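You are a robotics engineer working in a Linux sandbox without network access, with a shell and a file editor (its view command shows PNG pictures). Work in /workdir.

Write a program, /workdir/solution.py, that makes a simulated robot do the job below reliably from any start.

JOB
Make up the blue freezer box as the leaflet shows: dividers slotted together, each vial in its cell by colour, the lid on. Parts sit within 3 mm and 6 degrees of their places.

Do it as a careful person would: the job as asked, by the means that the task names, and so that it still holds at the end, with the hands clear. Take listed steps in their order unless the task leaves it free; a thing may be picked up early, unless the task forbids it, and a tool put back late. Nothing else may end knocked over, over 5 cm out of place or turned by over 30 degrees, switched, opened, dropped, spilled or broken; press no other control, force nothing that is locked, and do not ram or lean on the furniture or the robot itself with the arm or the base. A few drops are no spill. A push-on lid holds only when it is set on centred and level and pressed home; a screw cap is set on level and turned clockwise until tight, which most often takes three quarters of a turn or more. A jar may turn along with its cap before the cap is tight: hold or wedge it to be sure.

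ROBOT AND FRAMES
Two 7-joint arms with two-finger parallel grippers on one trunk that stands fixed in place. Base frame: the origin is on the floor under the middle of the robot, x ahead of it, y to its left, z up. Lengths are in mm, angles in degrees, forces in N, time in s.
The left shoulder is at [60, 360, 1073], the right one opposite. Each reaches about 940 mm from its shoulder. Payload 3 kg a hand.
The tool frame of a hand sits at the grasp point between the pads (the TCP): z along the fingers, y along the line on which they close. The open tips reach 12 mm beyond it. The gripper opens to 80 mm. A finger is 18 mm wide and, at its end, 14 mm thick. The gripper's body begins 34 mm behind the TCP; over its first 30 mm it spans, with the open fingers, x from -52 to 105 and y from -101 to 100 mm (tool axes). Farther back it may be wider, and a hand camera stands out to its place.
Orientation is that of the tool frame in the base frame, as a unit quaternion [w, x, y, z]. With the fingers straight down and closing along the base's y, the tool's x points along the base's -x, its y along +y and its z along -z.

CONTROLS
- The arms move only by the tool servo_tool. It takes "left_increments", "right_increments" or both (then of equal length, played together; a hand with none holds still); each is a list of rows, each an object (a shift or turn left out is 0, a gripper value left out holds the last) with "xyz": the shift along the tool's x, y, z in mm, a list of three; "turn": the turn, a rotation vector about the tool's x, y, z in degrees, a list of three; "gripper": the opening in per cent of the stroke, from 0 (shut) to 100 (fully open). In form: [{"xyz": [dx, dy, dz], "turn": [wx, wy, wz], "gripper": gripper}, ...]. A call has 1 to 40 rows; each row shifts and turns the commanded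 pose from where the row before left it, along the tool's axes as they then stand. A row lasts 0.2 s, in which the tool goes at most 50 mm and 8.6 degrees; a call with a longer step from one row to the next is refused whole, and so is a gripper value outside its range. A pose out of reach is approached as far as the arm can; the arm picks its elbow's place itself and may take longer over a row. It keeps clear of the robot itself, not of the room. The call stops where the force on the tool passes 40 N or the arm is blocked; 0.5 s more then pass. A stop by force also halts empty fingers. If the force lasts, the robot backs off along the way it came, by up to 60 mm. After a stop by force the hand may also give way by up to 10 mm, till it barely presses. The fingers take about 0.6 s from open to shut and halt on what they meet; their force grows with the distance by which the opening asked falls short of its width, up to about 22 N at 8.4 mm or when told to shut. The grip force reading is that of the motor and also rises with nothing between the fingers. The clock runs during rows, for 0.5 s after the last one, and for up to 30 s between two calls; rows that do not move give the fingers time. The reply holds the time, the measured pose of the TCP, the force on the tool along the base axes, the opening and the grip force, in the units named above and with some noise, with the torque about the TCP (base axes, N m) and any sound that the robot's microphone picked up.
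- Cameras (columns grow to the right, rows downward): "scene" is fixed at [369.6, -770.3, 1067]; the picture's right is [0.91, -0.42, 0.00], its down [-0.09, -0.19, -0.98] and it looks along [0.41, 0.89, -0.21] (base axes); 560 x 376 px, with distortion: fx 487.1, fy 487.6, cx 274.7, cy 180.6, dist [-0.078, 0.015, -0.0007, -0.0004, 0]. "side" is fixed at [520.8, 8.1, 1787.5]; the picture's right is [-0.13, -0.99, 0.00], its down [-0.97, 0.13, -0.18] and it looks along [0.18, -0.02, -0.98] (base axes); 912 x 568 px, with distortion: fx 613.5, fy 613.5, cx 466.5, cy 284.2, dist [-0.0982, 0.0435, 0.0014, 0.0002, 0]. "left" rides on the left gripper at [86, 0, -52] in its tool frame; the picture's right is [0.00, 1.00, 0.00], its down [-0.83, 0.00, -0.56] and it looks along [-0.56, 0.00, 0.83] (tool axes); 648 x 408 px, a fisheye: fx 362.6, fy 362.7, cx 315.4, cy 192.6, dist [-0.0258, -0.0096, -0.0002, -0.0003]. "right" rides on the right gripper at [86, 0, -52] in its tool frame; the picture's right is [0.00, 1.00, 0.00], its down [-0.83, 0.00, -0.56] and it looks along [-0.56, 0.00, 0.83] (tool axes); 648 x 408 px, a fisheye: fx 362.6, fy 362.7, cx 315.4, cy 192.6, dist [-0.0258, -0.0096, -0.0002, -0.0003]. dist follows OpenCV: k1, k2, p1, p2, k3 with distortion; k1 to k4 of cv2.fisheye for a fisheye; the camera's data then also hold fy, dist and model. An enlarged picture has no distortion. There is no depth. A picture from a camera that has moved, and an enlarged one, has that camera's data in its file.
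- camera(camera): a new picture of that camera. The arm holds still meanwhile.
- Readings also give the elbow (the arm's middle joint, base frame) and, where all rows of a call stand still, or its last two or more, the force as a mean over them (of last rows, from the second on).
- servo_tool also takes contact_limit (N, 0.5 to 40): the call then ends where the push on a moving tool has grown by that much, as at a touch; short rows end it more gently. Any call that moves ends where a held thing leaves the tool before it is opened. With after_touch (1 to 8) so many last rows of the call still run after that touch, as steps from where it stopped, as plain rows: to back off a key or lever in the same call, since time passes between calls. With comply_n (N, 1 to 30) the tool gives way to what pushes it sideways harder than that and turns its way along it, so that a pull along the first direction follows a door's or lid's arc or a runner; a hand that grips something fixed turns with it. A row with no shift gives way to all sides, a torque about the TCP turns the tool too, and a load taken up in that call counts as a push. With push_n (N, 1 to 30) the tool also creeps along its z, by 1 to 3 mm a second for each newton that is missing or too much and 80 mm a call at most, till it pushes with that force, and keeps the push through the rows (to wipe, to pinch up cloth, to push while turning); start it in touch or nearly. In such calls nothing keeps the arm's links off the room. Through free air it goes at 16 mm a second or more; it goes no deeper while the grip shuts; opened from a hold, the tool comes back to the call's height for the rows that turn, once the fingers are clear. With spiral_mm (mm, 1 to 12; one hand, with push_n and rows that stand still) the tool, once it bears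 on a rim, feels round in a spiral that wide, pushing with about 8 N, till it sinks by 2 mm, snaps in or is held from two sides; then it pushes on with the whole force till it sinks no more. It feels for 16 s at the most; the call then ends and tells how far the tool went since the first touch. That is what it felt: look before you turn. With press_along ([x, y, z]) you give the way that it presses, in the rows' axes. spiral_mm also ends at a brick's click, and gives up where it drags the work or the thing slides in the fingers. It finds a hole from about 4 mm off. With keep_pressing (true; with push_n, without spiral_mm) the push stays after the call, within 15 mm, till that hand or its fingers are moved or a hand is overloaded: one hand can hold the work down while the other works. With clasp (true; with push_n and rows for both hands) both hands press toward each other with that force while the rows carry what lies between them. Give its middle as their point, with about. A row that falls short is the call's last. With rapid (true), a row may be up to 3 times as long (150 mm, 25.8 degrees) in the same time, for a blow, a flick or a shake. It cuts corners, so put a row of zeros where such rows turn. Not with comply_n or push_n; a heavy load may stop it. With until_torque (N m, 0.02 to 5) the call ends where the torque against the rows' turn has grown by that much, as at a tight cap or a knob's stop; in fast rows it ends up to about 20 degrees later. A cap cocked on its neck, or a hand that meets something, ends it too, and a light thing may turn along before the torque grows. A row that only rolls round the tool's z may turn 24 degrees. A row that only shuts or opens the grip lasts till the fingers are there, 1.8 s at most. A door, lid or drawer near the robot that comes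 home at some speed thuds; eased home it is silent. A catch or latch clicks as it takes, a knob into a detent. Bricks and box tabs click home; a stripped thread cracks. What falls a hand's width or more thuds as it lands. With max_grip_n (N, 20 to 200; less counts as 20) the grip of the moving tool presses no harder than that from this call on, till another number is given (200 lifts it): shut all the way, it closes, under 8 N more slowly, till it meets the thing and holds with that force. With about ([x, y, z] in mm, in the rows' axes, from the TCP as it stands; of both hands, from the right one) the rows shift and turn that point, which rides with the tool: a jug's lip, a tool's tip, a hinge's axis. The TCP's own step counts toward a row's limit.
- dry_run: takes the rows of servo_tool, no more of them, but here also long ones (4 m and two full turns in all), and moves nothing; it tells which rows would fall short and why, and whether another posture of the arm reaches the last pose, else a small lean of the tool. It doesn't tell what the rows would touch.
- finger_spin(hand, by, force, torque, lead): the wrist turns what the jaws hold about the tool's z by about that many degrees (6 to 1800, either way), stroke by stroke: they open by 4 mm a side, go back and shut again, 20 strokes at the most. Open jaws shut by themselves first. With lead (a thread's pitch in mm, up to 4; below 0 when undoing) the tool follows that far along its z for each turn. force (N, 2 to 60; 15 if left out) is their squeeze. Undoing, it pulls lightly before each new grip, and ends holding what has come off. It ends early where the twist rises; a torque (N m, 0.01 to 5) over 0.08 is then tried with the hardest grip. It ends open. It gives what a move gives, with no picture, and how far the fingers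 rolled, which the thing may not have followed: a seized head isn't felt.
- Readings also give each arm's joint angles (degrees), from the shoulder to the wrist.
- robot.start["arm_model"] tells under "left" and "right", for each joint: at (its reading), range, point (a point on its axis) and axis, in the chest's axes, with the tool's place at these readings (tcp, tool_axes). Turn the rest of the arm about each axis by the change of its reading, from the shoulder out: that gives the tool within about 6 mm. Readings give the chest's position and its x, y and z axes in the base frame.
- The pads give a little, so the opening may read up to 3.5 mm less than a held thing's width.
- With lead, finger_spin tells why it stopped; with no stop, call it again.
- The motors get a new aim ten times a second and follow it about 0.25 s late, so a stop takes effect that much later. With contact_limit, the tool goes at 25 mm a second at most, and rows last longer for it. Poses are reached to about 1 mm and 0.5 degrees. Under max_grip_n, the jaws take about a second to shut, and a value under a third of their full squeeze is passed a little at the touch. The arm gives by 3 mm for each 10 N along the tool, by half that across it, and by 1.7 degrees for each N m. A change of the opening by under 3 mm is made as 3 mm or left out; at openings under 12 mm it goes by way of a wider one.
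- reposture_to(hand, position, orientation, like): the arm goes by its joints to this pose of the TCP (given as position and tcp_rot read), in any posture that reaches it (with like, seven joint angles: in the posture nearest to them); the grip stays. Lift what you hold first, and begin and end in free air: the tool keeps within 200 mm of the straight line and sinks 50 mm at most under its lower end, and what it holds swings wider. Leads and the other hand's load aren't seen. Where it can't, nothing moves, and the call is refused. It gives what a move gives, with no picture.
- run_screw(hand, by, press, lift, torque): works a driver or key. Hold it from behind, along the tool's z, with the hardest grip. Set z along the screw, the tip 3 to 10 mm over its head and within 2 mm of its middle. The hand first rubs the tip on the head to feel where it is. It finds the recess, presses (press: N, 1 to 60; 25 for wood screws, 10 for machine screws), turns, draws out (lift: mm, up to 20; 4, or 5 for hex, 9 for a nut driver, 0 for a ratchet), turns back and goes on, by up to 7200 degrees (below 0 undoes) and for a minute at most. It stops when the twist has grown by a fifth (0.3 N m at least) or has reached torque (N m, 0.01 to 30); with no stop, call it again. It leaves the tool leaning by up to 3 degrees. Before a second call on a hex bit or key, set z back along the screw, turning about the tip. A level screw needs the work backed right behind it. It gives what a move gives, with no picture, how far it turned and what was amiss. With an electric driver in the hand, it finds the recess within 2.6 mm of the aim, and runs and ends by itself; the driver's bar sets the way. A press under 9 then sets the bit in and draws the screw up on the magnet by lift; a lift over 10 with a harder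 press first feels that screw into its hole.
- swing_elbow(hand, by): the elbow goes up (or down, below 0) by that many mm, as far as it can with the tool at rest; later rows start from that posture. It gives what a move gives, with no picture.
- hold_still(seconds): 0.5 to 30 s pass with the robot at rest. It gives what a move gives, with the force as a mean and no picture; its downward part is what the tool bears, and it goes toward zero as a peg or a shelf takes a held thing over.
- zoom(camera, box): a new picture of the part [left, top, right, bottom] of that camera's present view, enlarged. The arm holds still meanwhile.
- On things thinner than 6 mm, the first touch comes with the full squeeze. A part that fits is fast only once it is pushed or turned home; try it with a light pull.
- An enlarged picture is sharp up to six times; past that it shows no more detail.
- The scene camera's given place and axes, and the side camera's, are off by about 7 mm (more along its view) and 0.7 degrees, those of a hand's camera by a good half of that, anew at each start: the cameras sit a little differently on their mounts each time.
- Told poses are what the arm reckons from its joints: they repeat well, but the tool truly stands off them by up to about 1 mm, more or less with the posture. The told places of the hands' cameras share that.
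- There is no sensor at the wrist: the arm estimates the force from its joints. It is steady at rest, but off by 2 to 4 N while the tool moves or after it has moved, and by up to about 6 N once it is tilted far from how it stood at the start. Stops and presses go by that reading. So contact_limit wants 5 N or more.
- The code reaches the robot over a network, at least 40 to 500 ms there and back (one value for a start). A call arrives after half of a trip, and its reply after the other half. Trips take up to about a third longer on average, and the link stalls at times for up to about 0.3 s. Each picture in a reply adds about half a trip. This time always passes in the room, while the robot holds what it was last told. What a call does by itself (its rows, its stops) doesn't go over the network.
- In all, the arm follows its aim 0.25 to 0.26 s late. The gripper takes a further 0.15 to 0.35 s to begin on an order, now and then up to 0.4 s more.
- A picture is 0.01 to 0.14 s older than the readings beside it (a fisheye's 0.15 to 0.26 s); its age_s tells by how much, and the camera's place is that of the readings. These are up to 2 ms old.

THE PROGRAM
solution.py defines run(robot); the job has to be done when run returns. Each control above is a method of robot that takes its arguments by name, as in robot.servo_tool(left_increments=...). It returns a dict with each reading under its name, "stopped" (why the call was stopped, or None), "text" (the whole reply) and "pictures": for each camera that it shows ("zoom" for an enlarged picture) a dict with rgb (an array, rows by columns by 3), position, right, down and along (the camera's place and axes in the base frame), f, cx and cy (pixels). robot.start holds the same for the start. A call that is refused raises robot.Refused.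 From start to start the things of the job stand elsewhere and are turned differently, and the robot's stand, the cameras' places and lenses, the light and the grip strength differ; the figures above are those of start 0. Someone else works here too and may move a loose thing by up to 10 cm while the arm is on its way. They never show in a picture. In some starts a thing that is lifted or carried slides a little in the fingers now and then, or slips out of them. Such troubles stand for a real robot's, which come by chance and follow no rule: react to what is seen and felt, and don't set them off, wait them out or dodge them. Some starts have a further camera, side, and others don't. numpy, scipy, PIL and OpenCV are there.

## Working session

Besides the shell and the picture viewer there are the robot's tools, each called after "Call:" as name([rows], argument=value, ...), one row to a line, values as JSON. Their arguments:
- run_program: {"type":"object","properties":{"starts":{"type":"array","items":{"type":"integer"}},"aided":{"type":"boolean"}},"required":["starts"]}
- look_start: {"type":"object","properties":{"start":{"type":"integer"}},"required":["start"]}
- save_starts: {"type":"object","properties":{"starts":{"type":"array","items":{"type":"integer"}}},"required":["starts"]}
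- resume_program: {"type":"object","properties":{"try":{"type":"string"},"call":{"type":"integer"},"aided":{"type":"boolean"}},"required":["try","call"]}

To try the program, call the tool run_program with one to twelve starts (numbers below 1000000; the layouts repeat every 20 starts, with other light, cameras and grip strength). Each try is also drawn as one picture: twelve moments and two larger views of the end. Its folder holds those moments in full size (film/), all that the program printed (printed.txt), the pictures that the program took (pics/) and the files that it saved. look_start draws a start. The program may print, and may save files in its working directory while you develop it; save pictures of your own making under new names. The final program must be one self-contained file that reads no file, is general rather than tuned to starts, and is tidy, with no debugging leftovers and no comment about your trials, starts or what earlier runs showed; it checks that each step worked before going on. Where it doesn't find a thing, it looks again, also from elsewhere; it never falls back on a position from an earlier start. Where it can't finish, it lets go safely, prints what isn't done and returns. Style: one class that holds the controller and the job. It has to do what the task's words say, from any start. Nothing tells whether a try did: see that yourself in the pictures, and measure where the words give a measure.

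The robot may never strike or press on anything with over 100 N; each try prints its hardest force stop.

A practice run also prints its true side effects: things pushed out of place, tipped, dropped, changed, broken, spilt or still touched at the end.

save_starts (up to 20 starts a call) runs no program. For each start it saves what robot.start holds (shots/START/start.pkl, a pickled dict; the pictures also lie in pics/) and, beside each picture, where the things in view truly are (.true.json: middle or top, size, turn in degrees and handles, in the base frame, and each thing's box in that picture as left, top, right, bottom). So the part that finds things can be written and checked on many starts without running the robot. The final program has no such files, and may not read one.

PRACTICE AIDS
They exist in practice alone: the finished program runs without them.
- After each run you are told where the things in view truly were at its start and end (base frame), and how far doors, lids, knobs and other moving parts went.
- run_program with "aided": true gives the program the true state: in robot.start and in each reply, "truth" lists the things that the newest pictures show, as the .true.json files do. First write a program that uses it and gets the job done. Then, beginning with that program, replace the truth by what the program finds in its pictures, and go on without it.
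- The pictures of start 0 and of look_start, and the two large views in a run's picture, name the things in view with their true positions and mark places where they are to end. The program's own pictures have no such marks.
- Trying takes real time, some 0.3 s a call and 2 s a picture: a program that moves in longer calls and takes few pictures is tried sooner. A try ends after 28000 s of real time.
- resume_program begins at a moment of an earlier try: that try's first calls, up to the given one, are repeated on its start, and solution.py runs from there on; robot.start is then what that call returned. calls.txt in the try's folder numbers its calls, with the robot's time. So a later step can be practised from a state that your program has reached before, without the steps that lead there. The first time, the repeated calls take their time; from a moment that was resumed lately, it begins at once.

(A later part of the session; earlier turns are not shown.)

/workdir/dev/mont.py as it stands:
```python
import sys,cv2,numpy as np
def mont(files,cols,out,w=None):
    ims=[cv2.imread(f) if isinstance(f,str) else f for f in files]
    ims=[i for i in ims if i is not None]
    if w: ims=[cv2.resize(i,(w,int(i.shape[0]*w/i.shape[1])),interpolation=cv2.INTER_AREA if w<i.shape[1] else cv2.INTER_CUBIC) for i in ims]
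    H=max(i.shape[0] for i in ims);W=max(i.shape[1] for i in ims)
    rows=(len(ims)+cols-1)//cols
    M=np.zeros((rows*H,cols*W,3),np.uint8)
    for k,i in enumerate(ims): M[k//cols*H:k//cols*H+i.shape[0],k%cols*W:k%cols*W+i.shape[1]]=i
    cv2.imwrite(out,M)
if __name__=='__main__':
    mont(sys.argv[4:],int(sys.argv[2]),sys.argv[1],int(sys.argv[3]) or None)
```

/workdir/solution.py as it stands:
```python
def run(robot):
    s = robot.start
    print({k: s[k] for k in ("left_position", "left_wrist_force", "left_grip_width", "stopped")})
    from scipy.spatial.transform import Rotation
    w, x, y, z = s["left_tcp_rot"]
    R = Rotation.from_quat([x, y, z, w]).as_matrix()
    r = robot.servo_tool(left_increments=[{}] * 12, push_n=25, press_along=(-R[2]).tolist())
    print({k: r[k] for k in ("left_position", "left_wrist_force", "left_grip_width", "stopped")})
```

```bash
cd /workdir; sed -n 440,860p src/a_core.py
```

```text
def sample(image, pixels):
    grid = pixels.reshape(-1, pixels.shape[-2], 2).astype(np.float32)
    out = cv2.remap(image, grid[..., 0], grid[..., 1], cv2.INTER_CUBIC,
                    borderMode=cv2.BORDER_REPLICATE)
    return out.reshape(pixels.shape[:-1] + image.shape[2:])


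def hidden(view, points, things):
    """Which points have a thing or a hand between them and the camera."""
    out = np.zeros(len(points), bool)
    for pose, solids in [(item.pose, item.shape.opaque) for item in things] + view.hands:
        back = inv(pose)
        start = moved(back, points)[:, None]
        way = moved(back, view.pose[:3, 3]) - start + 1e-9
        way *= 1 - 25 / norm(way, axis=-1, keepdims=True)
        a, b = (solids[:, 0] + 0.12 - start) / way, (solids[:, 1] - 0.12 - start) / way
        enter, leave = np.minimum(a, b).max(-1), np.maximum(a, b).min(-1)
        out |= ((enter < leave) & (leave > 0) & (enter < 1)).any(1)
    return out


def visible_edges(view, item, others, rough=False):
    if item.kind == "vial":
        edges = vial_edges(moved(inv(item.pose), view.pose[:3, 3]))
    else:
        edges = np.vstack([item.shape.edges, item.shape.rough]) if rough else item.shape.edges
        others = others + [item]
    ends = moved(item.pose, edges)
    pixels = project(view, ends)
    keep = inside(view, pixels).all(1) & (norm(pixels[:, 1] - pixels[:, 0], axis=1) > 2)
    return edges[keep & ~hidden(view, ends.reshape(-1, 3), others).reshape(-1, 2).any(1)]


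def scan(view, ends, reach):
    """Looks across each piece for image edges, up to reach pixels to both sides."""
    shares = np.linspace(0.06, 0.94, 8)[:, None]
    line = project(view, ends[:, :1] + (ends[:, 1:] - ends[:, :1]) * shares)
    normal = (line[:, -1] - line[:, 0])[:, ::-1] * (-1, 1)
    normal /= norm(normal, axis=1, keepdims=True) + 1e-9
    offsets = 0.5 * np.arange(-2 * math.ceil(reach) - 2, 2 * math.ceil(reach) + 3)
    tones = sample(view.tones, line[:, :, None] + normal[:, None, None] * offsets[:, None]).mean(1)
    slope = norm(tones[:, 2:] - tones[:, :-2], axis=-1)
    before, at, after = slope[:, :-2], slope[:, 1:-1], slope[:, 2:]
    strength = np.where((at > before) & (at >= after), at ** 2 / (at ** 2 + 0.3 ** 2), 0)
    strength *= 0.7 + 0.3 * np.minimum(at / 2, 1)
    exact = offsets[2:-2] + 0.25 * (before - after) / np.minimum(before - 2 * at + after, -1e-6)
    return SimpleNamespace(normal=normal, offsets=offsets[2:-2], exact=exact, strength=strength)


def nudged(item, step):
    middle = item.shape.middle
    return item.pose @ frame(middle + step[:3], step[3:]) @ frame(-middle)


def slopes(view, item, edges):
    """Pixels that each piece moves for a unit step of the thing, as an array n x 2 x 6."""
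    points = edges.mean(1)
    here = project(view, moved(item.pose, points))
    return np.stack([project(view, moved(nudged(item, step), points)) - here
                     for step in 0.1 * np.eye(6)], -1) / 0.1


def search(views, item, others, spread):
    """Shifts the thing, within the spread, to where most of its edges meet image edges."""
    scans = []
    for view in views:
        edges = visible_edges(view, item, others, rough=True)
        if len(edges):
            gain = slopes(view, item, edges) * spread
            reach = min(90.0, 3 + 1.2 * np.percentile(norm(gain, axis=(1, 2)), 80))
            found = scan(view, moved(item.pose, edges), reach)
            scans.append((np.einsum("ni,nik->nk", found.normal, gain), found.strength))
    if not scans:
        return
    swing = np.maximum(np.sqrt((np.vstack([gain for gain, _ in scans]) ** 2).mean(0)), 0.5)
    random = np.random.default_rng(0)
    steps = np.vstack([np.zeros(6), random.normal(0, 0.5, (12000, 6))])
    for blur, keep in ((max(2.0, swing.max() / 8), 60), (max(1.5, swing.max() / 16), 25),
                       (1.3, 10), (0.9, 5), (0.9, 1)):
        score = -0.01 * (steps ** 2).sum(1)
        count = sum(len(gain) for gain, _ in scans)
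        for gain, strength in scans:
            wide, width = strength.copy(), strength.shape[1]
            for k in range(1, min(width, int(5 * blur))):
                fade = math.exp(-0.5 * (0.5 * k / blur) ** 2)
                wide[:, k:] = np.maximum(wide[:, k:], fade * strength[:, :-k])
                wide[:, :-k] = np.maximum(wide[:, :-k], fade * strength[:, k:])
            wide[:, [0, -1]] = 0
            index = np.clip(np.rint(2 * steps @ gain.T).astype(int) + width // 2, 0, width - 1)
            score += wide[np.arange(len(gain)), index].sum(1) / count
        best = steps[np.argsort(-score)[:keep]]
        jitter = random.normal(0, 1, (4000 // keep, keep, 6)) * np.minimum(0.7 * blur / swing, 0.4)
        steps = np.vstack([best, (best + jitter * random.random((4000 // keep, keep, 1)))
                           .reshape(-1, 6)])
    item.pose = nudged(item, best[0] * spread)


def match(view, item, others, reach):
    """The image edge that lies nearest to each visible piece."""
    edges = visible_edges(view, item, others)
    if not len(edges):
        return None
    found = scan(view, moved(item.pose, edges), reach)
    pick = (found.strength * np.exp(-2 * (found.offsets / reach) ** 2)).argmax(1)
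    rows = np.arange(len(edges))
    offset = found.exact[rows, pick].clip(-reach, reach)
    pixels = project(view, moved(item.pose, edges.mean(1))) + found.normal * offset[:, None]
    return SimpleNamespace(view=view, edges=edges, normal=found.normal, offset=offset,
                           pixels=pixels, strength=found.strength[rows, pick])


def fit(views, item, things, spread):
    """Fits the thing's pose to the views and tells the share of its edges that show there.

    The spread is how far it may be off along and about its own axes.
    """
    spread = np.asarray(spread, float)
    others = without(things, item)
    start = item.pose
    search(views, item, others, spread)
    search(views, item, others, np.minimum(spread, 0.5 + spread / 4))
    for reach in (3, 2, 2, 2):
        matches = [m for m in (match(view, item, others, reach) for view in views) if m]
        if not matches:
            return 0.0
        gain = np.vstack([np.einsum("ni,nik->nk", m.normal, slopes(m.view, item, m.edges))
                          for m in matches])
        offset = np.concatenate([m.offset for m in matches])
        strength = np.concatenate([m.strength for m in matches])
        gone = inv(start) @ item.pose
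        gone = np.r_[moved(gone, item.shape.middle) - item.shape.middle, turn_of(gone)]
        step, hold = np.zeros(6), (2 / spread) ** 2
        for _ in range(4):
            weight = strength / (1 + ((offset - gain @ step) / 0.7) ** 2)
            step = np.linalg.solve(gain.T * weight @ gain + np.diag(hold),
                                   gain.T @ (weight * offset) - hold * gone)
        item.pose = nudged(item, step)
    agree = np.minimum(2 * strength, 1) * np.exp(-0.5 * (offset - gain @ step) ** 2)
    item.share = agree.sum() / max(len(agree), 12)
    return item.share


def calibration(sightings, box):
    """The box's pose, each camera's seat on its hand and each hand's offset from its readings.

    They best explain the sightings: for each hand, views with the box's pose as seen in them.
    """
    middle = frame(SHAPES["box"].middle)

    def unpack(guess):
        hands = dict(zip(HANDS, guess[4:].reshape(2, 3, 3)))
        return (level(box) @ frame(guess[:3], (0, 0, guess[3])),
                {hand: frame(*hands[hand][:2]) for hand in HANDS},
                {hand: hands[hand][2] for hand in HANDS})

    def errors(guess):
        pose, mounts, offsets = unpack(guess)
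        out = [guess[4:] / np.tile((3, 3, 7, 0.3, 0.3, 0.3, 0.8, 0.8, 0.5), 2)]
        for hand in HANDS:
            for view, seen in sightings[hand]:
                camera = frame(offsets[hand]) @ remounted(view, mounts[hand])
                due, found = inv(camera) @ pose @ middle, inv(view.pose) @ seen @ middle
                out += [(due - found)[:3, 3] / (0.4, 0.4, 0.8),
                        turn_of(due @ inv(found)) / (0.4, 0.4, 0.15)]
        return np.concatenate(out)

    solution = least_squares(errors, np.zeros(22), loss="soft_l1", f_scale=1.5)
    misfit = np.abs(solution.fun)
    if max(misfit[:18].max(), np.percentile(misfit, 90)) > 4:
        raise RuntimeError("the pictures of the box do not agree")
    return unpack(solution.x)


def has_hue(hue, colour):
    low, high = HUES[colour]
    return (hue - low) % 360 < high - low


def colour_mask(rgb, colour):
    hue, saturation, value = cv2.split(cv2.cvtColor(
        cv2.GaussianBlur(rgb, (0, 0), 0.8).astype(np.float32) / 255, cv2.COLOR_RGB2HSV))
    strong = (saturation > 0.66) & (value > 0.1)
    if colour != "blue":
        strong |= saturation * value > 0.38
    return strong & has_hue(hue, colour)


def tinted(views, item, others):
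    """Whether a vial's cap or the lid's handle has its colour in a view that sees it."""
    point, votes = middle_of(item)[None], []
    for view in views:
        pixel = project(view, point)
        if inside(view, pixel)[0] and not hidden(view, point, others)[0]:
            grid = np.mgrid[-1:1:7j, -1:1:7j].T * 4 * view.focal / norm(point - view.pose[:3, 3])
            hue, saturation, _ = cv2.split(cv2.cvtColor(
                sample(view.rgb, pixel + grid).astype(np.float32) / 255, cv2.COLOR_RGB2HSV))
            votes.append((has_hue(hue, item.colour) & (saturation > 0.35)).mean() > 0.3)
    return any(votes) or not votes


def gleam(views, divider):
    """How many times as bright as the pictures on the whole a divider's upper edge is."""
    points = moved(divider.pose, [[(x, 0, DIVIDER_HEIGHT) for x in (-PITCH, 0, PITCH)]])
    return np.median([sample(view.rgb, project(view, points)).min(-1)
                      / (1 + np.median(view.rgb.min(-1))) for view in views])


def blobs(view, colour):
    """Patches of a colour, each with its outline, its ray and its solid angle."""
    mask = cv2.morphologyEx(colour_mask(view.rgb, colour).astype(np.uint8), cv2.MORPH_OPEN,
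                            np.ones((3, 3), np.uint8))
    out = []
    for contour in cv2.findContours(mask, cv2.RETR_EXTERNAL, cv2.CHAIN_APPROX_NONE)[0]:
        moments = cv2.moments(cv2.convexHull(contour))
        if moments["m00"] >= 12:
            centre = np.array([moments["m10"], moments["m01"]]) / moments["m00"]
            ray, right, below = rays(view, centre + np.array([(0, 0), (1, 0), (0, 1)]))
            area = (moments["m00"] + len(contour) / 2) * norm(np.cross(right - ray, below - ray))
            out.append(SimpleNamespace(view=view, contour=contour[:, 0], ray=ray, area=area))
    return out


def spots(views, colour, areas, miss):
    """Places where patches of a colour and of a size in square mm agree between views."""
    patches = [patch for view in views for patch in blobs(view, colour)]

    def crossing(group):
        across = [np.eye(3) - np.outer(p.ray, p.ray) for p in group]
        return np.linalg.solve(sum(across) + 1e-9 * np.eye(3),
                               sum(a @ p.view.pose[:3, 3] for a, p in zip(across, group)))

    def error(patch, point):
        way = point - patch.view.pose[:3, 3]
        sized = way @ patch.ray > 0 and areas[0] < patch.area * (way @ way) < areas[1]
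        return norm(np.cross(way, patch.ray)) if sized else np.inf

    found = []
    for pair in itertools.combinations(patches, 2):
        if pair[0].view is pair[1].view or pair[0].ray @ pair[1].ray > 0.99:
            continue
        point = crossing(pair)
        if max(error(patch, point) for patch in pair) < miss:
            nearest = [min((p for p in patches if p.view is view), default=None,
                           key=lambda p: error(p, point)) for view in views]
            group = [p for p in nearest if p and error(p, point) < 1.5 * miss]
            point = crossing(group)
            found.append(SimpleNamespace(point=point, patches=group, rank=sum(
                max(0.0, 1 - error(p, point) / (3 * miss)) for p in group)))
    return sorted(found, key=lambda spot: -spot.rank)


def distinct(found):
    """Drops the spots that rest on patches which better spots have used."""
    used, out = set(), []
    for spot in found:
        if sum(id(patch) not in used for patch in spot.patches) >= 2:
            used.update(map(id, spot.patches))
            out.append(spot)
    return out


def long_way(spot):
    """The heading of the longer side of a spot's outline seen from above."""
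    sides = []
    for patch in spot.patches:
        flat = on_plane(patch.view, patch.contour, spot.point[2])[:, :2].astype(np.float32)
        _, (width, height), angle = cv2.minAreaRect(flat)
        sides.append(np.exp(2j * math.radians(angle if width > height else angle + 90)))
    return math.degrees(np.angle(sum(sides))) / 2


def warmth(rgb):
    return (rgb[..., 0] - rgb[..., 2]) / (rgb[..., 0] + rgb[..., 2] + 40) / 0.08


def whiteness(rgb):
    white = rgb.min(-1) / np.percentile(rgb.min(-1), 97)
    return np.maximum(white, 0.75) / 0.1


def brightness(rgb):
    return np.log(rgb.min(-1) + 20) / 0.12


def face_guesses(views, half, feature, start, reach, count):
    """Poses of a rectangle that has more of the feature than its margin all round.

    They lie within the reach of the start: shifts in x, y and z, and turns about z, y and x.
    """
    scale = math.sqrt(min(half))
    rim = pieces(outline(*half, 0), max(half) / 2.5).mean(1)
    outward = np.sign(rim) * (np.abs(rim) > np.r_[half, 1] - 1e-6)
    bands = np.stack([rim + outward * scale * width for width in (-0.53, -1.57, 0.53, 1.57)])
    maps = [feature(cv2.GaussianBlur(view.rgb.astype(np.float32), (0, 0), 1.2)) for view in views]

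    def turns(trials):
        return Rotation.from_euler("ZYX", trials[..., 3:], degrees=True).as_matrix() @ start[:3, :3]

    def score(trials):
        points = (np.einsum("nij,bkj->nbki", turns(trials), bands)
                  + trials[:, None, None, :3] + start[:3, 3])
        total = 0
        for view, values in zip(views, maps):
            pixels = project(view, points)
            column, row = np.moveaxis(np.rint(pixels).clip(0, view.size - 1).astype(int), -1, 0)
            value = values[row, column]
            total += ((value[:, :2] - value[:, 2:]).clip(-1, 1).mean(1)
                      * inside(view, pixels).all(1)).mean(1)
        return total

    random = np.random.default_rng(0)
    trials = random.uniform(-1, 1, (1000 * np.count_nonzero(reach) ** 2 + 8000, 6)) * reach
    cell = np.r_[np.full(3, 1.7 * scale), 20]
    step = np.minimum(np.r_[np.full(3, 1.1 * scale), 7, 10, 20], reach)
    for keep in (600, 400, 200, 100, 100):
        scores = np.concatenate([score(part) for part in np.array_split(trials, 30)])
        trials = trials[np.argsort(-scores)[:8 * keep]]
        firsts = np.unique(np.rint(trials[:, :4] / cell), axis=0, return_index=True)[1]
        best = trials[np.sort(firsts)[:keep]]
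        trials = np.vstack([best] + [best + random.normal(0, step, best.shape) for _ in range(12)])
        step = 0.7 * step
    guesses = []
    for trial in best:
        if all(norm((trial - other)[:4] / cell) > 1.2 for other in guesses):
            guesses.append(trial)
    return [frame(start[:3, 3] + trial[:3], turn_of(turns(trial))) for trial in guesses[:count]]


# ---------------------------------------------------------------- the arm

def make_arm(model, chest):
    axes = np.array(model["axis"], float)
    tool = np.eye(4)
    u, _, vt = np.linalg.svd(np.array(model["tool_axes"]).T)
    tool[:3, :3], tool[:3, 3] = u @ vt, model["tcp"]
    return SimpleNamespace(
        at=np.array(model["at"]), limits=np.array(model["range"]), chest=chest, tool=tool,
        points=np.array(model["point"], float), axes=axes / norm(axes, axis=1, keepdims=True))


def forward(arm, joints):
    """The tool's pose and each joint's point and axis."""
    pose, points, axes = arm.chest, [], []
    for point, axis, angle in zip(arm.points, arm.axes, joints - arm.at):
        points.append(moved(pose, point))
        axes.append(pose[:3, :3] @ axis)
        link = frame(turn=axis * angle)
        link[:3, 3] = point - link[:3, :3] @ point
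        pose = pose @ link
    return pose @ arm.tool, np.array(points), np.array(axes)


def stretch(arm, tool):
    """About how far the wrist is from the shoulder at this pose of the tool."""
    way = moved(arm.chest, arm.points[0]) - moved(tool, WRIST)
    lengthwise = way @ tool[:3, 2]
    return math.hypot(lengthwise, norm(way - lengthwise * tool[:3, 2]) - 88)


def inverse(arm, tool):
    """Joint angles with the elbow up and room to each limit, or None."""
    way = tool[:3, 3] - moved(arm.chest, arm.points[0])
    heading = math.degrees(math.atan2(way[1], way[0])) * arm.axes[0, 2]
    rest = np.array([heading, 20, 0, 110, 0, 50, 0.0])
    pull = np.array([0.3, 0.05, 1, 0.05, 0.3, 0.05, 0]) ** 2
    low, high = arm.limits[:, 0] + 8, arm.limits[:, 1] - 8
    low[3] = 36
    joints = rest.copy()
    pose, _, axes = forward(arm, joints)
    joints[6] = math.degrees(math.atan2(np.cross(pose[:3, 1], tool[:3, 1]) @ axes[6],
                                        pose[:3, 1] @ tool[:3, 1]))
    for count in range(45):
        pose, points, axes = forward(arm, joints)
        error = np.r_[(tool[:3, 3] - pose[:3, 3]) / 300,
                      cv2.Rodrigues(tool[:3, :3] @ pose[:3, :3].T)[0].ravel()]
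        if count > 14 and norm(error) < 5e-4:
            middle = arm.limits[6].mean()
            joints[6] = (joints[6] - middle + 180) % 360 - 180 + middle
            return joints if low[6] < joints[6] < high[6] else None
        gain = np.vstack([np.cross(axes, pose[:3, 3] - points).T / 300, axes.T])
        weight = pull * (0.02 if count < 14 else 0)
        step = np.linalg.solve(gain.T @ gain + np.diag(weight + 5e-4),
                               gain.T @ error + weight * np.radians(rest - joints))
        joints += np.degrees(step) * min(1, 0.4 / (np.abs(step).max() + 1e-9))
        joints[:6] = joints[:6].clip(low[:6], high[:6])
    return None


def arm_balls(arm, joints):
    """The centres and radii of balls that wrap the arm and the hand."""
    tool, points, axes = forward(arm, joints)
    forearm = np.linspace(points[3], points[4], 7)
    links = np.vstack([np.linspace(points[0], points[3], 4), forearm,
                       forearm[-3:] - np.outer(FOREARM_BULGE, axes[5]),
                       np.linspace(points[4], moved(tool, WRIST), 3)[1:]])
    return (np.vstack([links, moved(tool, HAND_BALLS[:, :3])]),
            np.r_[np.full(len(links), LINK_RADIUS), HAND_BALLS[:, 3]])


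def links_of(balls):
    centres, radii = balls
    return centres[radii == LINK_RADIUS], radii[radii == LINK_RADIUS]


def gap_between(one, other):
    return (norm(one[0][:, None] - other[0], axis=-1) - one[1][:, None] - other[1]).min()


def aiming(target, distance, heading, slant, roll=0):
    """The tool pose whose camera looks at the target, slant degrees off straight down."""
    tool = (spin(heading) @ frame(turn=(0, 34.2 - slant, 0)) @ FINGERS_DOWN
            @ frame(turn=roll * CAMERA[:3, 2]))
    camera = tool @ CAMERA
    return frame(target - distance * camera[:3, 2] - camera[:3, 3]) @ tool
```

```bash
cd /workdir; cat dev/resume_build.py; cat dev/st.py; cat dev/sc.py; cat dev/inject.py; ls runs | tail -50
```

```text
"""python3 dev/resume_build.py RUN CALL [body.py]: solution.py that goes on from that call of a recorded run with its beliefs"""
import sys,io,contextlib,os,base64,zlib
from replay import *
from types import SimpleNamespace
run=glob.glob('/workdir/runs/'+sys.argv[1]+'*')[0]; call=int(sys.argv[2])
cache=f'{run}/state{call}.pkl'
if not os.path.exists(cache):
    G=module(run+'/solution.py'); R=Replay(run,call); job=G['FreezerBoxJob'](G['_Recorder'](R)); G['_LOG'].job=job
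    try:
        with contextlib.redirect_stdout(io.StringIO()): G['_main'](job)
    except Done: pass
    assert R.n==call,R.n
    for l in job.lenses.values(): l.rgb=l.tones=None
    S={k:getattr(job,k) for k in ('arms','lenses','mounts','offsets','aims','berth','bench','doubts','misses')}
    S['things']=[(t.kind,t.pose,t.colour) for t in job.things]
    S['loads']={h:([t is l.part for t in job.things].index(True),l.grasp,l.width,l.least) for h,l in job.loads.items()}
    pickle.dump(S,open(cache,'wb'))
blob=base64.b64encode(zlib.compress(open(cache,'rb').read())).decode()
extra=f'''

import base64 as _b, zlib as _z
_STATE = _pickle.loads(_z.decompress(_b.b64decode("{blob}")))


def _restore(self, robot):
    S = dict(_STATE)
    self.robot, self.readings, self.at_rest, self.margin = robot, robot.start, False, MARGIN
    self.__dict__.update(S)
    self.things = [thing(*t) for t in S["things"]]
    self.box = self.of_kind("box")[0]
    self.loads = {{h: SimpleNamespace(part=self.things[i], grasp=g, width=w, least=l) for h, (i, g, w, l) in S["loads"].items()}}
    self.survey = lambda: None


FreezerBoxJob.__init__ = _restore
'''+(open(sys.argv[3]).read() if len(sys.argv)>3 else '')
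open('/tmp/extra.py','w').write(extra); os.system('/workdir/build.sh /tmp/extra.py')
"""loads the end state of a run as a job"""
from plan_all import *
from mont import mont
globals().update({k:v for k,v in G.items() if not k.startswith('__') and k not in('run',)})
def ended(run):
    f=glob.glob(f'/workdir/runs/{run}*/end.pkl')[0]; s=int(f.split('start')[1].split('/')[0])%20
    d=pickle.load(open(f,'rb')); job=world(s)
    job.things=[thing(*t) for t in d['things']]; job.bench=d['bench']; job.box=job.of_kind('box')[0]
    return job
def draw(job,mark=(),text='',hand=None,size=520):
    im=np.full((size,size,3),255,np.uint8); c=job.box.pose[:2,3]; k=size/760
    def px(P): P=np.asarray(P); return np.stack([size/2-(P[...,1]-c[1])*k,size/2-(P[...,0]-c[0])*k],-1)
    col={'red':(0,0,220),'yellow':(0,200,220),'green':(0,160,0),'purple':(160,0,160),'blue':(220,120,0),None:(120,120,120)}
    items=[(t.pose,t.shape.solids,(0,120,255) if any(t is m for m in mark) else col[t.colour],2 if any(t is m for m in mark) else 1) for t in job.things]
    if hand is not None: items.append((hand,hand_solids(5),(0,0,0),1))
    for pose,solids,cl,w in items:
        for lo,hi in solids:
            P=px(moved(pose,list(itertools.product(*zip(lo,hi)))))
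            cv2.polylines(im,[cv2.convexHull((P*16).astype(np.int32))],True,cl,w,cv2.LINE_AA,4)
    y=int(size/2+220*k); cv2.line(im,(0,y),(size,y),(0,0,0),1)
    cv2.putText(im,text,(4,size-8),0,.5,(0,0,0),1,cv2.LINE_AA)
    return im
if __name__=='__main__':
    ims=[]
    for r in sys.argv[1:]:
        job=ended(r); seat=job.open_seats()[0]; L=job.loose(seat)
        print(r,name_of(seat),[(moved(p.pose,(0,0,20)).round().tolist(),round(lean_of(p.pose))) for p in L])
        ims.append(draw(job,L,r+' '+name_of(seat)))
    mont(ims,3,'/tmp/m.png')
"""scenario generators for dropped parts"""
from st import *
def staged(rng,k,keep):
    """a world with the first k seats filled"""
    s=int(rng.integers(20)); job=world(s)
    while len(job.of_kind(*PARTS))<14 or len(job.of_kind('vial board','divider board'))<2: s=int(rng.integers(20)); job=world(s)
    for seat in SEATS[:k]: job.loose(seat)[0].pose=job.box.pose@seat.pose
    v=job.loose(SEATS[k])[0]
    for o in without(job.obstacles(*job.seated()),v):
        if o.kind=='vial' and lean_of(o.pose)>45: job.things=without(job.things,o)
    for o in without(job.loose(SEATS[k]),v):
        later=[x for x in job.open_seats()[1:] if name_of(x)==name_of(o)]
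        o.pose=job.box.pose@later[0].pose
    return s,job,v,SEATS[k]
def channel_vial(seed):
    rng=np.random.default_rng(seed); s,job,v,seat=staged(rng,int(rng.integers(6,13)),0)
    for _ in range(9999):
        c=job.box.pose[:2,3]+(rng.uniform(-90,90),rng.uniform(-170,-60)); h=rng.uniform(-180,180)
        p=frame((*c,748),(0,0,h))@frame(turn=(0,90,0))@frame((0,0,-31))
        r=clearance(moved(p,[(0,0,k) for k in range(6,57,5)]),job.obstacles(v),-1e9,8)
        if r>0 and (r<1.5 or seed%2): break
    v.pose=p; return s,job,v,seat
def alley_divider(seed):
    rng=np.random.default_rng(seed); s,job,v,seat=staged(rng,int(rng.integers(0,2)),0)
    board=job.of_kind('divider board')[0]
    for _ in range(9999):
        lean=rng.uniform(18,60); side=rng.choice([-1,1]); y=rng.uniform(-5,75); x=rng.normal(15,30)
        p=board.pose@frame((x,y,11.2),(0,0,rng.normal(0,5)))@frame(turn=(side*(90-lean),0,0))
        if rng.random()<.5: p=p@frame((0,0,40),(0,180,0))
        P=moved(p,surface_points(v.shape.solids*(1,0,1),3)); up=P[P[:,2]>756]
        if clearance(P,job.obstacles(v),-1e9)>0.9 and clearance(up,job.obstacles(v),-1e9)<1.8: break
    v.pose=p; return s,job,v,seat
def flat_divider(seed,kind=None):
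    rng=np.random.default_rng(seed); s,job,v,seat=staged(rng,int(rng.integers(0,6)) if kind is None else kind,0)
    start=v.pose[:2,3].copy()
    for _ in range(9999):
        c=start+rng.uniform(0,1)*(job.box.pose[:2,3]-start)+rng.normal(0,60,2)
        if c[0]<BOX[s][0]-185: continue
        p=frame((*c,741.3),(0,0,rng.uniform(-180,180)))@frame(turn=(rng.choice([90,-90]),0,0))@frame((0,0,-20))
        if clearance(moved(p,surface_points(v.shape.solids*(1,0,1),8)),job.obstacles(v),-1e9,8)>1: break
    v.pose=p; return s,job,v,seat
def flat_long(seed): return flat_divider(seed,seed%2)
def solve(job,v,seat):
    goal=job.box.pose@seat.pose
    for m in (MARGIN,TIGHT_MARGIN):
        job.margin=m; p=job.plan_fetch([v],goal); job.margin=MARGIN
        if p: return ('' if p.direct else 'RELAY ')+desc(p)+(' TIGHT' if m<0 else '')
    return 'NONE'
def can_pick(job,v):
    job.margin=TIGHT_MARGIN
    r=any(job.plan_pick(h,v,v.pose,g) for g in G['GRASPS'][v.kind] for h in HANDS); job.margin=MARGIN
    return r
if __name__=='__main__':
    ims=[]
    for seed in range(int(sys.argv[2]),int(sys.argv[3])):
        s,job,v,seat=globals()[sys.argv[1]](seed); t=time.time(); r=solve(job,v,seat); t=time.time()-t
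        extra=''
        if r=='NONE':
            extra=f'pick {int(can_pick(job,v))}'
            if v.kind=='vial':
                keep=job.things; job.things=without(keep,*job.of_kind('lid')); extra+=f' nolid {int(can_pick(job,v))}'; job.things=keep
            ims.append(draw(job,[v],f'{seed} {extra}',size=400))
        print(seed,s,r,extra,f'{t:.0f}s',flush=True)
    if ims: mont(ims,4,f'/tmp/m_{sys.argv[1]}.png')


_INJECT = {"kinds": ("long divider", "short divider", "vial", "lid"), "chance": {"long divider": 0.4, "short divider": 0.4, "vial": 0.15, "lid": 0.7}}


def _main(job):
    inner = job.robot
    seed = int(job.robot.start["pictures"]["scene"]["rgb"].sum()) % 100000
    rng = np.random.default_rng(seed)
    state = SimpleNamespace(load=None, left=None, done=set())

    class Slipping:
        start, Refused = inner.start, inner.Refused

        def __getattr__(self, name):
            def call(**arguments):
                if name == "servo_tool" and len(job.loads) == 1 and "contact_limit" not in arguments and "push_n" not in arguments:
                    (hand, load), = job.loads.items()
                    rows = arguments.get(hand + "_increments")
                    if state.load is not load:
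                        state.load, state.left = load, None
                        key = id(job.open_seats()[0])
                        if key not in state.done and rng.random() < _INJECT["chance"][load.part.kind]:
                            state.left = int(rng.integers(7, 22))
                        state.done.add(key)
                    if rows and "xyz" in rows[0] and state.left is not None:
                        if state.left < len(rows):
                            k, state.left = state.left, None
                            rows = [dict(r) for r in rows[:k + 3]]
                            rows[k]["gripper"] = min(100, (load.width + 6) / 0.8)
                            inner.servo_tool(**{hand + "_increments": rows})
                            reply = dict(inner.servo_tool(**{hand + "_increments": [{"gripper": 0}, {}]}))
                            reply["stopped"] = "injected slip"
                            print("INJECT", load.part.kind)
                            return reply
                        state.left -= len(rows)
                return getattr(inner, name)(**arguments)
            return call

    job.robot = Slipping()
    job.run()
021_start43
021_start48
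021_start63
022_start23
023_start23
024_start23
024_start24
024_start3
024_start38
024_start52
024_start53
024_start55
024_start56
024_start57
024_start59
024_start63
024_start80
025_start100
025_start101
025_start102
025_start104
025_start105
025_start106
025_start107
025_start109
025_start110
025_start112
025_start115
025_start118
026_start200
026_start201
026_start202
026_start203
026_start204
026_start205
026_start206
026_start207
026_start208
026_start209
026_start210
026_start211
027_start123
027_start130
027_start143
027_start150
027_start170
027_start203
027_start208
027_start210
028_start210
```

```bash
cd /workdir/dev; python3 st.py 025_start104 025_start107 025_start115 025_start110 025_start105 025_start101 025_start112 025_start118 025_start106 2>&1 | tail -12; for r in 027_start123 027_start130 027_start143 027_start150 027_start170 027_start203 027_start208 027_start210 028_start210; do echo $r; grep -v '^ ' ../runs/$r/log.txt | tail -4; done
```

```text
025_start104 long divider [([664.0, 311.0, 761.0], 63)]
025_start107 long divider [([805.0, 156.0, 762.0], 46)]
025_start115 long divider [([664.0, 285.0, 759.0], 120)]
025_start110 long divider [([885.0, 283.0, 746.0], 102)]
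025_start105 long divider [([768.0, 98.0, 741.0], 93)]
025_start101 red vial [([622.0, -56.0, 750.0], 92)]
025_start112 green vial [([826.0, 38.0, 747.0], 89)]
025_start118 yellow vial [([794.0, -87.0, 756.0], 98)]
025_start106 lid []
027_start123
Giving up: no way to bring a lid to its seat.
Not in place: lid.
real 1100 cpu 75 sim 777.3
027_start130
The freezer box is made up.
real 1043 cpu 52 sim 717.2
027_start143
The freezer box is made up.
real 1140 cpu 68 sim 819.6
027_start150
The freezer box is made up.
real 996 cpu 53 sim 723.9
027_start170
The freezer box is made up.
real 1146 cpu 53 sim 853.5
027_start203
The freezer box is made up.
real 1215 cpu 70 sim 896.8
027_start208
The freezer box is made up.
real 1060 cpu 50 sim 768.7
027_start210
The freezer box is made up.
real 1049 cpu 53 sim 730.9
028_start210grep: ../runs/028_start210/log.txt: No such file or directory
```

View /tmp/m.png

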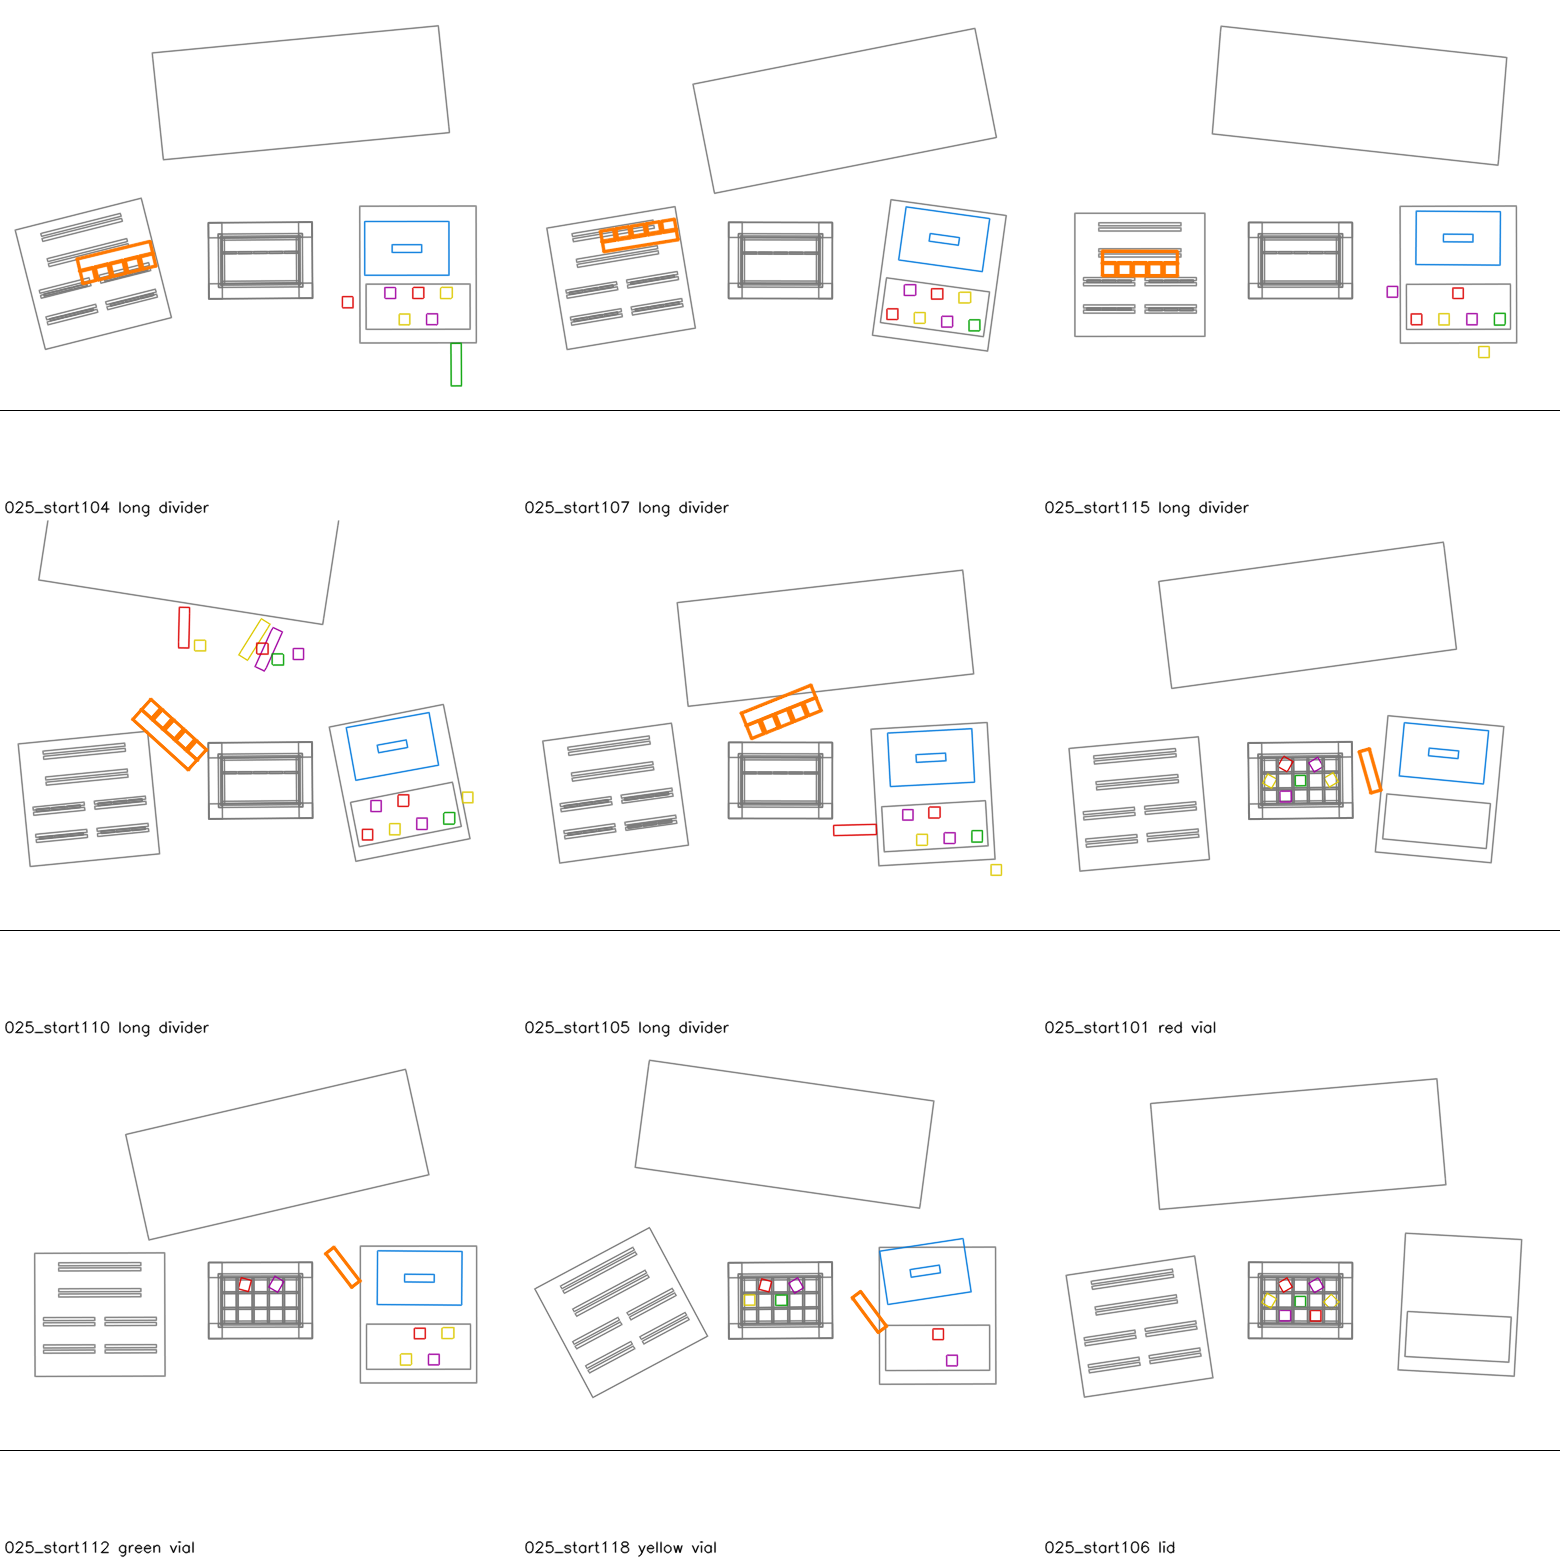

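```bash
cd /workdir/runs; n=0; for r in 0{12,13,14,15,16,17,18,19,20,21,22,23,24,25,26,27}_*; do [ -f $r/log.txt ] || continue; n=$((n+1)); awk -v r=$r '/INJECT/{inj=NR} /slipped|dropped|left the/{ if (!(inj && NR-inj<4)) print r, NR, $0 }' $r/log.txt | grep -v '\[' | cut -c1-110; done; echo runs $n
```

```text
014_start3 700 Trying again: the lid slipped from the fingers.
015_start20 80 dropped long divider 0.95
015_start20 98 dropped short divider 0.0
015_start20 115 dropped long divider 0.0
015_start20 133 dropped short divider 0.33
015_start20 150 dropped vial 0.61
015_start20 168 dropped vial 0.41
015_start21 81 dropped long divider 0.46
015_start21 100 dropped short divider 0.86
015_start21 118 dropped long divider 0.75
015_start21 136 dropped short divider 0.62
015_start21 154 dropped vial 0.5
015_start21 171 dropped vial 0.47
015_start21 189 dropped lid 0.82
015_start22 98 dropped long divider 1.0
015_start22 116 dropped short divider 0.75
015_start22 134 dropped long divider 0.43
015_start22 152 dropped short divider 0.73
015_start22 168 dropped vial 0.0
015_start22 185 dropped vial 0.06
015_start22 202 dropped lid 0.21
015_start25 93 dropped long divider 0.72
015_start25 111 dropped short divider 0.43
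015_start25 129 dropped long divider 0.97
015_start25 147 dropped short divider 0.81
015_start25 166 dropped vial 0.48
015_start25 184 dropped vial 0.92
015_start25 201 dropped lid 0.05
015_start26 129 dropped long divider 0.09
015_start26 148 dropped short divider 0.81
015_start26 166 dropped long divider 0.52
015_start26 184 dropped short divider 0.5
015_start26 202 dropped vial 0.58
015_start26 220 dropped vial 0.75
015_start26 236 dropped lid 0.0
015_start27 80 dropped long divider 0.94
015_start27 99 dropped short divider 0.79
015_start27 118 dropped long divider 0.17
015_start27 135 dropped short divider 0.06
015_start27 154 dropped vial 0.65
015_start27 171 dropped vial 0.0
015_start27 187 dropped lid 0.0
015_start29 93 dropped vial 0.0
015_start29 111 dropped vial 0.94
015_start29 128 dropped lid 0.75
015_start31 102 dropped long divider 0.59
015_start31 120 dropped short divider 0.55
015_start31 130 failed long divider RuntimeError('the long divider slipped from the fingers')
015_start31 149 dropped short divider 0.22
015_start31 167 dropped vial 0.08
015_start31 186 dropped vial 0.35
015_start32 89 dropped short divider 0.0
015_start32 112 dropped short divider 0.83
015_start32 128 dropped vial 0.13
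015_start32 145 dropped vial 0.76
015_start32 162 dropped lid 0.85
015_start34 96 dropped vial 0.0
015_start34 112 dropped vial 0.0
015_start34 129 dropped lid 0.85
015_start35 78 dropped long divider 0.6
015_start35 95 dropped short divider 0.01
015_start35 114 dropped long divider 0.67
015_start35 132 dropped short divider 1.0
015_start35 149 dropped vial 0.66
015_start35 167 dropped vial 0.3
015_start35 183 dropped lid 0.01
015_start37 95 dropped vial 0.35
015_start37 113 dropped vial 0.88
015_start37 131 dropped lid 0.22
016_start41 307 Trying again: the short divider slipped from the fingers.
017_start65 215 Trying again: the short divider slipped from the fingers.
017_start65 291 Trying again: the short divider slipped from the fingers.
018_start61 272 Trying again: the short divider slipped from the fingers.
018_start63 270 Trying again: the short divider slipped from the fingers.
018_start63 591 Trying again: the short divider slipped from the fingers.
018_start63 998 Trying again: the short divider slipped from the fingers.
018_start77 249 Trying again: the short divider slipped from the fingers.
018_start95 221 Trying again: the short divider slipped from the fingers.
019_start31 292 Trying again: the short divider slipped from the fingers.
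019_start41 239 Trying again: the short divider slipped from the fingers.
019_start61 576 Trying again: the lid slipped from the fingers.
019_start63 611 Trying again: the green vial slipped from the fingers.
019_start77 211 Trying again: the short divider slipped from the fingers.
021_start23 845 Trying again: the short divider slipped from the fingers.
021_start39 282 Trying again: the short divider slipped from the fingers.
024_start24 217 Trying again: the short divider slipped from the fingers.
024_start3 118 Trying again: the long divider slipped from the fingers.
024_start3 650 Trying again: the lid slipped from the fingers.
024_start53 176 Trying again: the short divider slipped from the fingers.
025_start101 310 Trying again: the short divider slipped from the fingers.
025_start102 369 Trying again: the short divider slipped from the fingers.
025_start102 518 Trying again: the green vial slipped from the fingers.
runs 108
```

```bash
cd /workdir/runs; for x in 016_start41:307 017_start65:215 017_start65:291 018_start61:272 018_start63:270 018_start63:591 018_start63:998 018_start77:249 018_start95:221 019_start31:292 019_start41:239 019_start61:576 019_start63:611 019_start77:211 021_start23:845 021_start39:282 024_start24:217 024_start3:118 024_start3:650 024_start53:176 025_start101:310 025_start102:369 025_start102:518; do r=${x%:*}; n=${x#*:}; echo "== $x $(sed -n ${n}p $r/log.txt | cut -c15-40) | $(grep -v '^ ' $r/log.txt | tail -2 | head -1)"; sed -n "$((n-6)),$((n-1))p" $r/log.txt | grep 't=' | tail -3 | cut -c1-130 | sed 's/F \[[^]]*\]//'; done
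```

```text
== 016_start41:307 the short divider slipped  | The freezer box is made up.
   [260] t=440.7 servo left [570.4, 327.4, 820.2] w 1.4   
   [261] t=442.3 servo left [570.8, 327.1, 880.3] w 1.4   
   [262] t=445.1 servo left [615.2, 181.5, 881.4] w 0.0   stopped in row 10 (left hand): the held thing left th
== 017_start65:215 the short divider slipped  | The freezer box is made up.
   [183] t=260.6 servo left [644.9, 292.7, 819.8] w 1.6   
   [184] t=262.2 servo left [644.8, 292.9, 880.7] w 1.6   
   [185] t=264.1 servo left [663.8, 211.7, 880.5] w 0.0   stopped in row 7 (left hand): the held thing left the 
== 017_start65:291 the short divider slipped  | The freezer box is made up.
   [228] t=340.1 servo left [592.8, 377.8, 820.1] w 1.6   
   [229] t=341.6 servo left [593.3, 377.5, 880.6] w 1.6   
   [230] t=344.1 servo left [654.4, 236.7, 882.8] w 0.0   stopped in row 10 (left hand): the held thing left th
== 018_start61:272 the short divider slipped  | Not in place: short divider, red vial, purple vial, green vial, yellow vial, yellow vial, purple vial, red vial, lid.
   [247] t=394.8 repos right [537.1, -127.0, 959.1] w 79.7   
   [248] t=403.6 servo left [505.4, 250.3, 987.5] w 1.4  {'contact_limit': 12} 
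   [249] t=405.7 servo left [518.9, 221.0, 971.5] w 0.0  {'contact_limit': 12} stopped in row 8 (left hand): the 
== 018_start63:270 the short divider slipped  | Not in place: short divider, red vial, purple vial, green vial, yellow vial, yellow vial, purple vial, red vial, lid.
   [247] t=380.0 repos right [429.6, -412.7, 1070.9] w 79.6   
   [248] t=381.1 servo left [756.0, 257.5, 928.5] w 1.6   
   [249] t=382.3 servo left [762.7, 240.0, 915.7] w 0.0   stopped in row 3 (left hand): the held thing left the t
== 018_start63:591 the short divider slipped  | Not in place: short divider, red vial, purple vial, green vial, yellow vial, yellow vial, purple vial, red vial, lid.
   [398] t=671.9 servo right [430.2, -413.1, 1070.9] w 12.0   
   [399] t=673.5 servo left [813.9, 353.7, 879.2] w 39.2   
   [400] t=678.4 servo left [697.9, 114.7, 960.0] w 35.2   stopped in row 22 (left hand): the held thing left th
== 018_start63:998 the short divider slipped  | Not in place: short divider, red vial, purple vial, green vial, yellow vial, yellow vial, purple vial, red vial, lid.
   [546] t=981.1 servo right [817.7, -48.9, 811.9] w 74.0  {'contact_limit': 6} 
   [547] t=982.5 servo right [818.3, -50.9, 811.8] w 60.8   
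   [548] t=984.1 servo right [817.9, -48.3, 839.9] w 60.0   
== 018_start77:249 the short divider slipped  | The freezer box is made up.
   [213] t=288.7 servo left [626.9, 369.4, 820.2] w 1.6   
   [214] t=291.6 repos right [430.4, -413.4, 1071.1] w 79.9   
   [215] t=293.1 servo left [626.6, 369.8, 880.5] w 0.0   stopped in row 4 (left hand): the held thing left th
== 018_start95:221 the short divider slipped  | The freezer box is made up.
   [195] t=355.7 servo left [638.2, 239.3, 820.5] w 1.8   
   [196] t=357.5 servo left [637.5, 239.9, 880.3] w 2.1   
   [197] t=358.5 servo left [639.4, 237.3, 880.5] w 0.0   stopped in row 1 (left hand): the held thing left the t
== 019_start31:292 the short divider slipped  | The freezer box is made up.
   [243] t=324.5 servo left [720.9, 390.3, 819.7] w 1.7   
   [244] t=326.0 servo left [720.9, 390.1, 880.1] w 1.7   
   [245] t=327.4 servo left [741.3, 339.1, 880.8] w 0.0   stopped in row 4 (left hand): the held thing left the
== 019_start41:239 the short divider slipped  | The freezer box is made up.
   [214] t=337.2 servo left [530.8, 324.9, 820.1] w 1.4   
   [215] t=338.8 servo left [530.9, 324.6, 880.0] w 1.4   
   [216] t=341.2 servo left [596.7, 204.6, 885.0] w 0.0   stopped in row 8 (left hand): the held thing left th
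== 019_start61:576 the lid slipped from the f | The freezer box is made up.
   [532] t=822.5 servo right [659.9, -159.6, 815.8] w 11.7   
   [533] t=824.5 servo right [660.0, -160.0, 846.5] w 12.6   
   [534] t=825.5 servo right [658.9, -159.9, 850.3] w 0.0   stopped in row 1 (right hand): the held thing left 
== 019_start63:611 the green vial slipped fro | The freezer box is made up.
   [578] t=752.9 servo right [689.0, -349.3, 800.8] w 16.0   
   [579] t=754.6 servo right [689.0, -349.5, 830.4] w 16.0   
   [580] t=756.2 servo right [688.8, -348.6, 910.6] w 0.0   stopped in row 4 (right hand): the held thing left th
== 019_start77:211 the short divider slipped  | The freezer box is made up.
   [177] t=247.3 servo left [688.9, 291.4, 819.9] w 1.6   
   [178] t=248.8 servo left [688.7, 291.4, 880.8] w 1.6   
   [179] t=249.8 servo left [699.9, 257.8, 880.2] w 0.0   stopped in row 3 (left hand): the held thing left the
== 021_start23:845 the short divider slipped  | The freezer box is made up.
   [799] t=1054.5 servo left [786.2, 149.7, 791.2] w 1.6   
   [800] t=1056.2 servo left [785.8, 149.7, 820.9] w 1.6   
   [801] t=1057.5 servo left [784.9, 149.0, 880.4] w 0.0   stopped in row 3 (left hand): the held thing left th
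== 021_start39:282 the short divider slipped  | The freezer box is made up.
   [242] t=368.2 servo left [665.0, 372.5, 790.8] w 1.5   
   [243] t=370.0 servo left [665.3, 372.1, 820.5] w 1.5   
   [244] t=371.2 servo left [665.1, 372.8, 859.7] w 0.0   stopped in row 3 (left hand): the held thing left the 
== 024_start24:217 the short divider slipped  | The freezer box is made up.
   [180] t=259.6 servo left [651.1, 297.7, 790.2] w 1.6   
   [181] t=261.4 servo left [651.1, 297.7, 821.0] w 1.6   
   [182] t=263.2 servo left [650.7, 298.6, 880.6] w 0.0   stopped in row 4 (left hand): the held thing left the 
== 024_start3:118 the long divider slipped f | The freezer box is made up.
   [104] t=167.4 repos left [429.9, 413.8, 1070.7] w 13.4   
   [105] t=170.5 servo left [430.2, 413.7, 1070.7] w 13.4   
   [106] t=173.6 servo right [712.3, 6.0, 889.2] w 0.0   stopped in row 14 (right hand): the held thing left t
== 024_start3:650 the lid slipped from the f | The freezer box is made up.
   [602] t=826.7 servo right [849.0, -279.8, 816.8] w 43.4   
   [603] t=828.5 servo right [848.6, -279.8, 846.2] w 43.4   
   [604] t=829.8 servo right [848.8, -279.7, 922.4] w 33.3   stopped in row 4 (right hand): the held thing left
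== 024_start53:176 the short divider slipped  | The freezer box is made up.
   [142] t=194.2 servo left [623.1, 177.8, 789.3] w 1.5   
   [143] t=195.8 servo left [623.5, 178.1, 820.1] w 1.5   
   [144] t=197.2 servo left [624.2, 178.4, 879.9] w 0.0   stopped in row 4 (left hand): the held thing left the 
== 025_start101:310 the short divider slipped  | Not in place: red vial, lid.
   [243] t=372.2 servo left [531.4, 326.1, 790.1] w 1.6   
   [244] t=374.1 servo left [531.8, 327.0, 819.5] w 1.6   
   [245] t=375.9 servo left [532.0, 326.2, 880.3] w 0.0   stopped in row 4 (left hand): the held thing left the 
== 025_start102:369 the short divider slipped  | The freezer box is made up.
   [308] t=484.0 servo right [594.5, -8.9, 948.8] w 2.0   
   [309] t=492.7 servo right [600.9, -4.8, 961.9] w 2.0   
   [310] t=494.3 servo right [602.7, -5.5, 966.0] w 0.0   stopped in row 5 (right hand): the held thing left t
== 025_start102:518 the green vial slipped fro | The freezer box is made up.
   [432] t=694.7 servo right [596.6, -282.3, 756.7] w 16.2   
   [433] t=696.6 servo right [596.6, -282.3, 786.8] w 16.2   
   [434] t=699.1 servo right [596.9, -282.4, 911.9] w 0.0   stopped in row 7 (right hand): the held thing left 
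```

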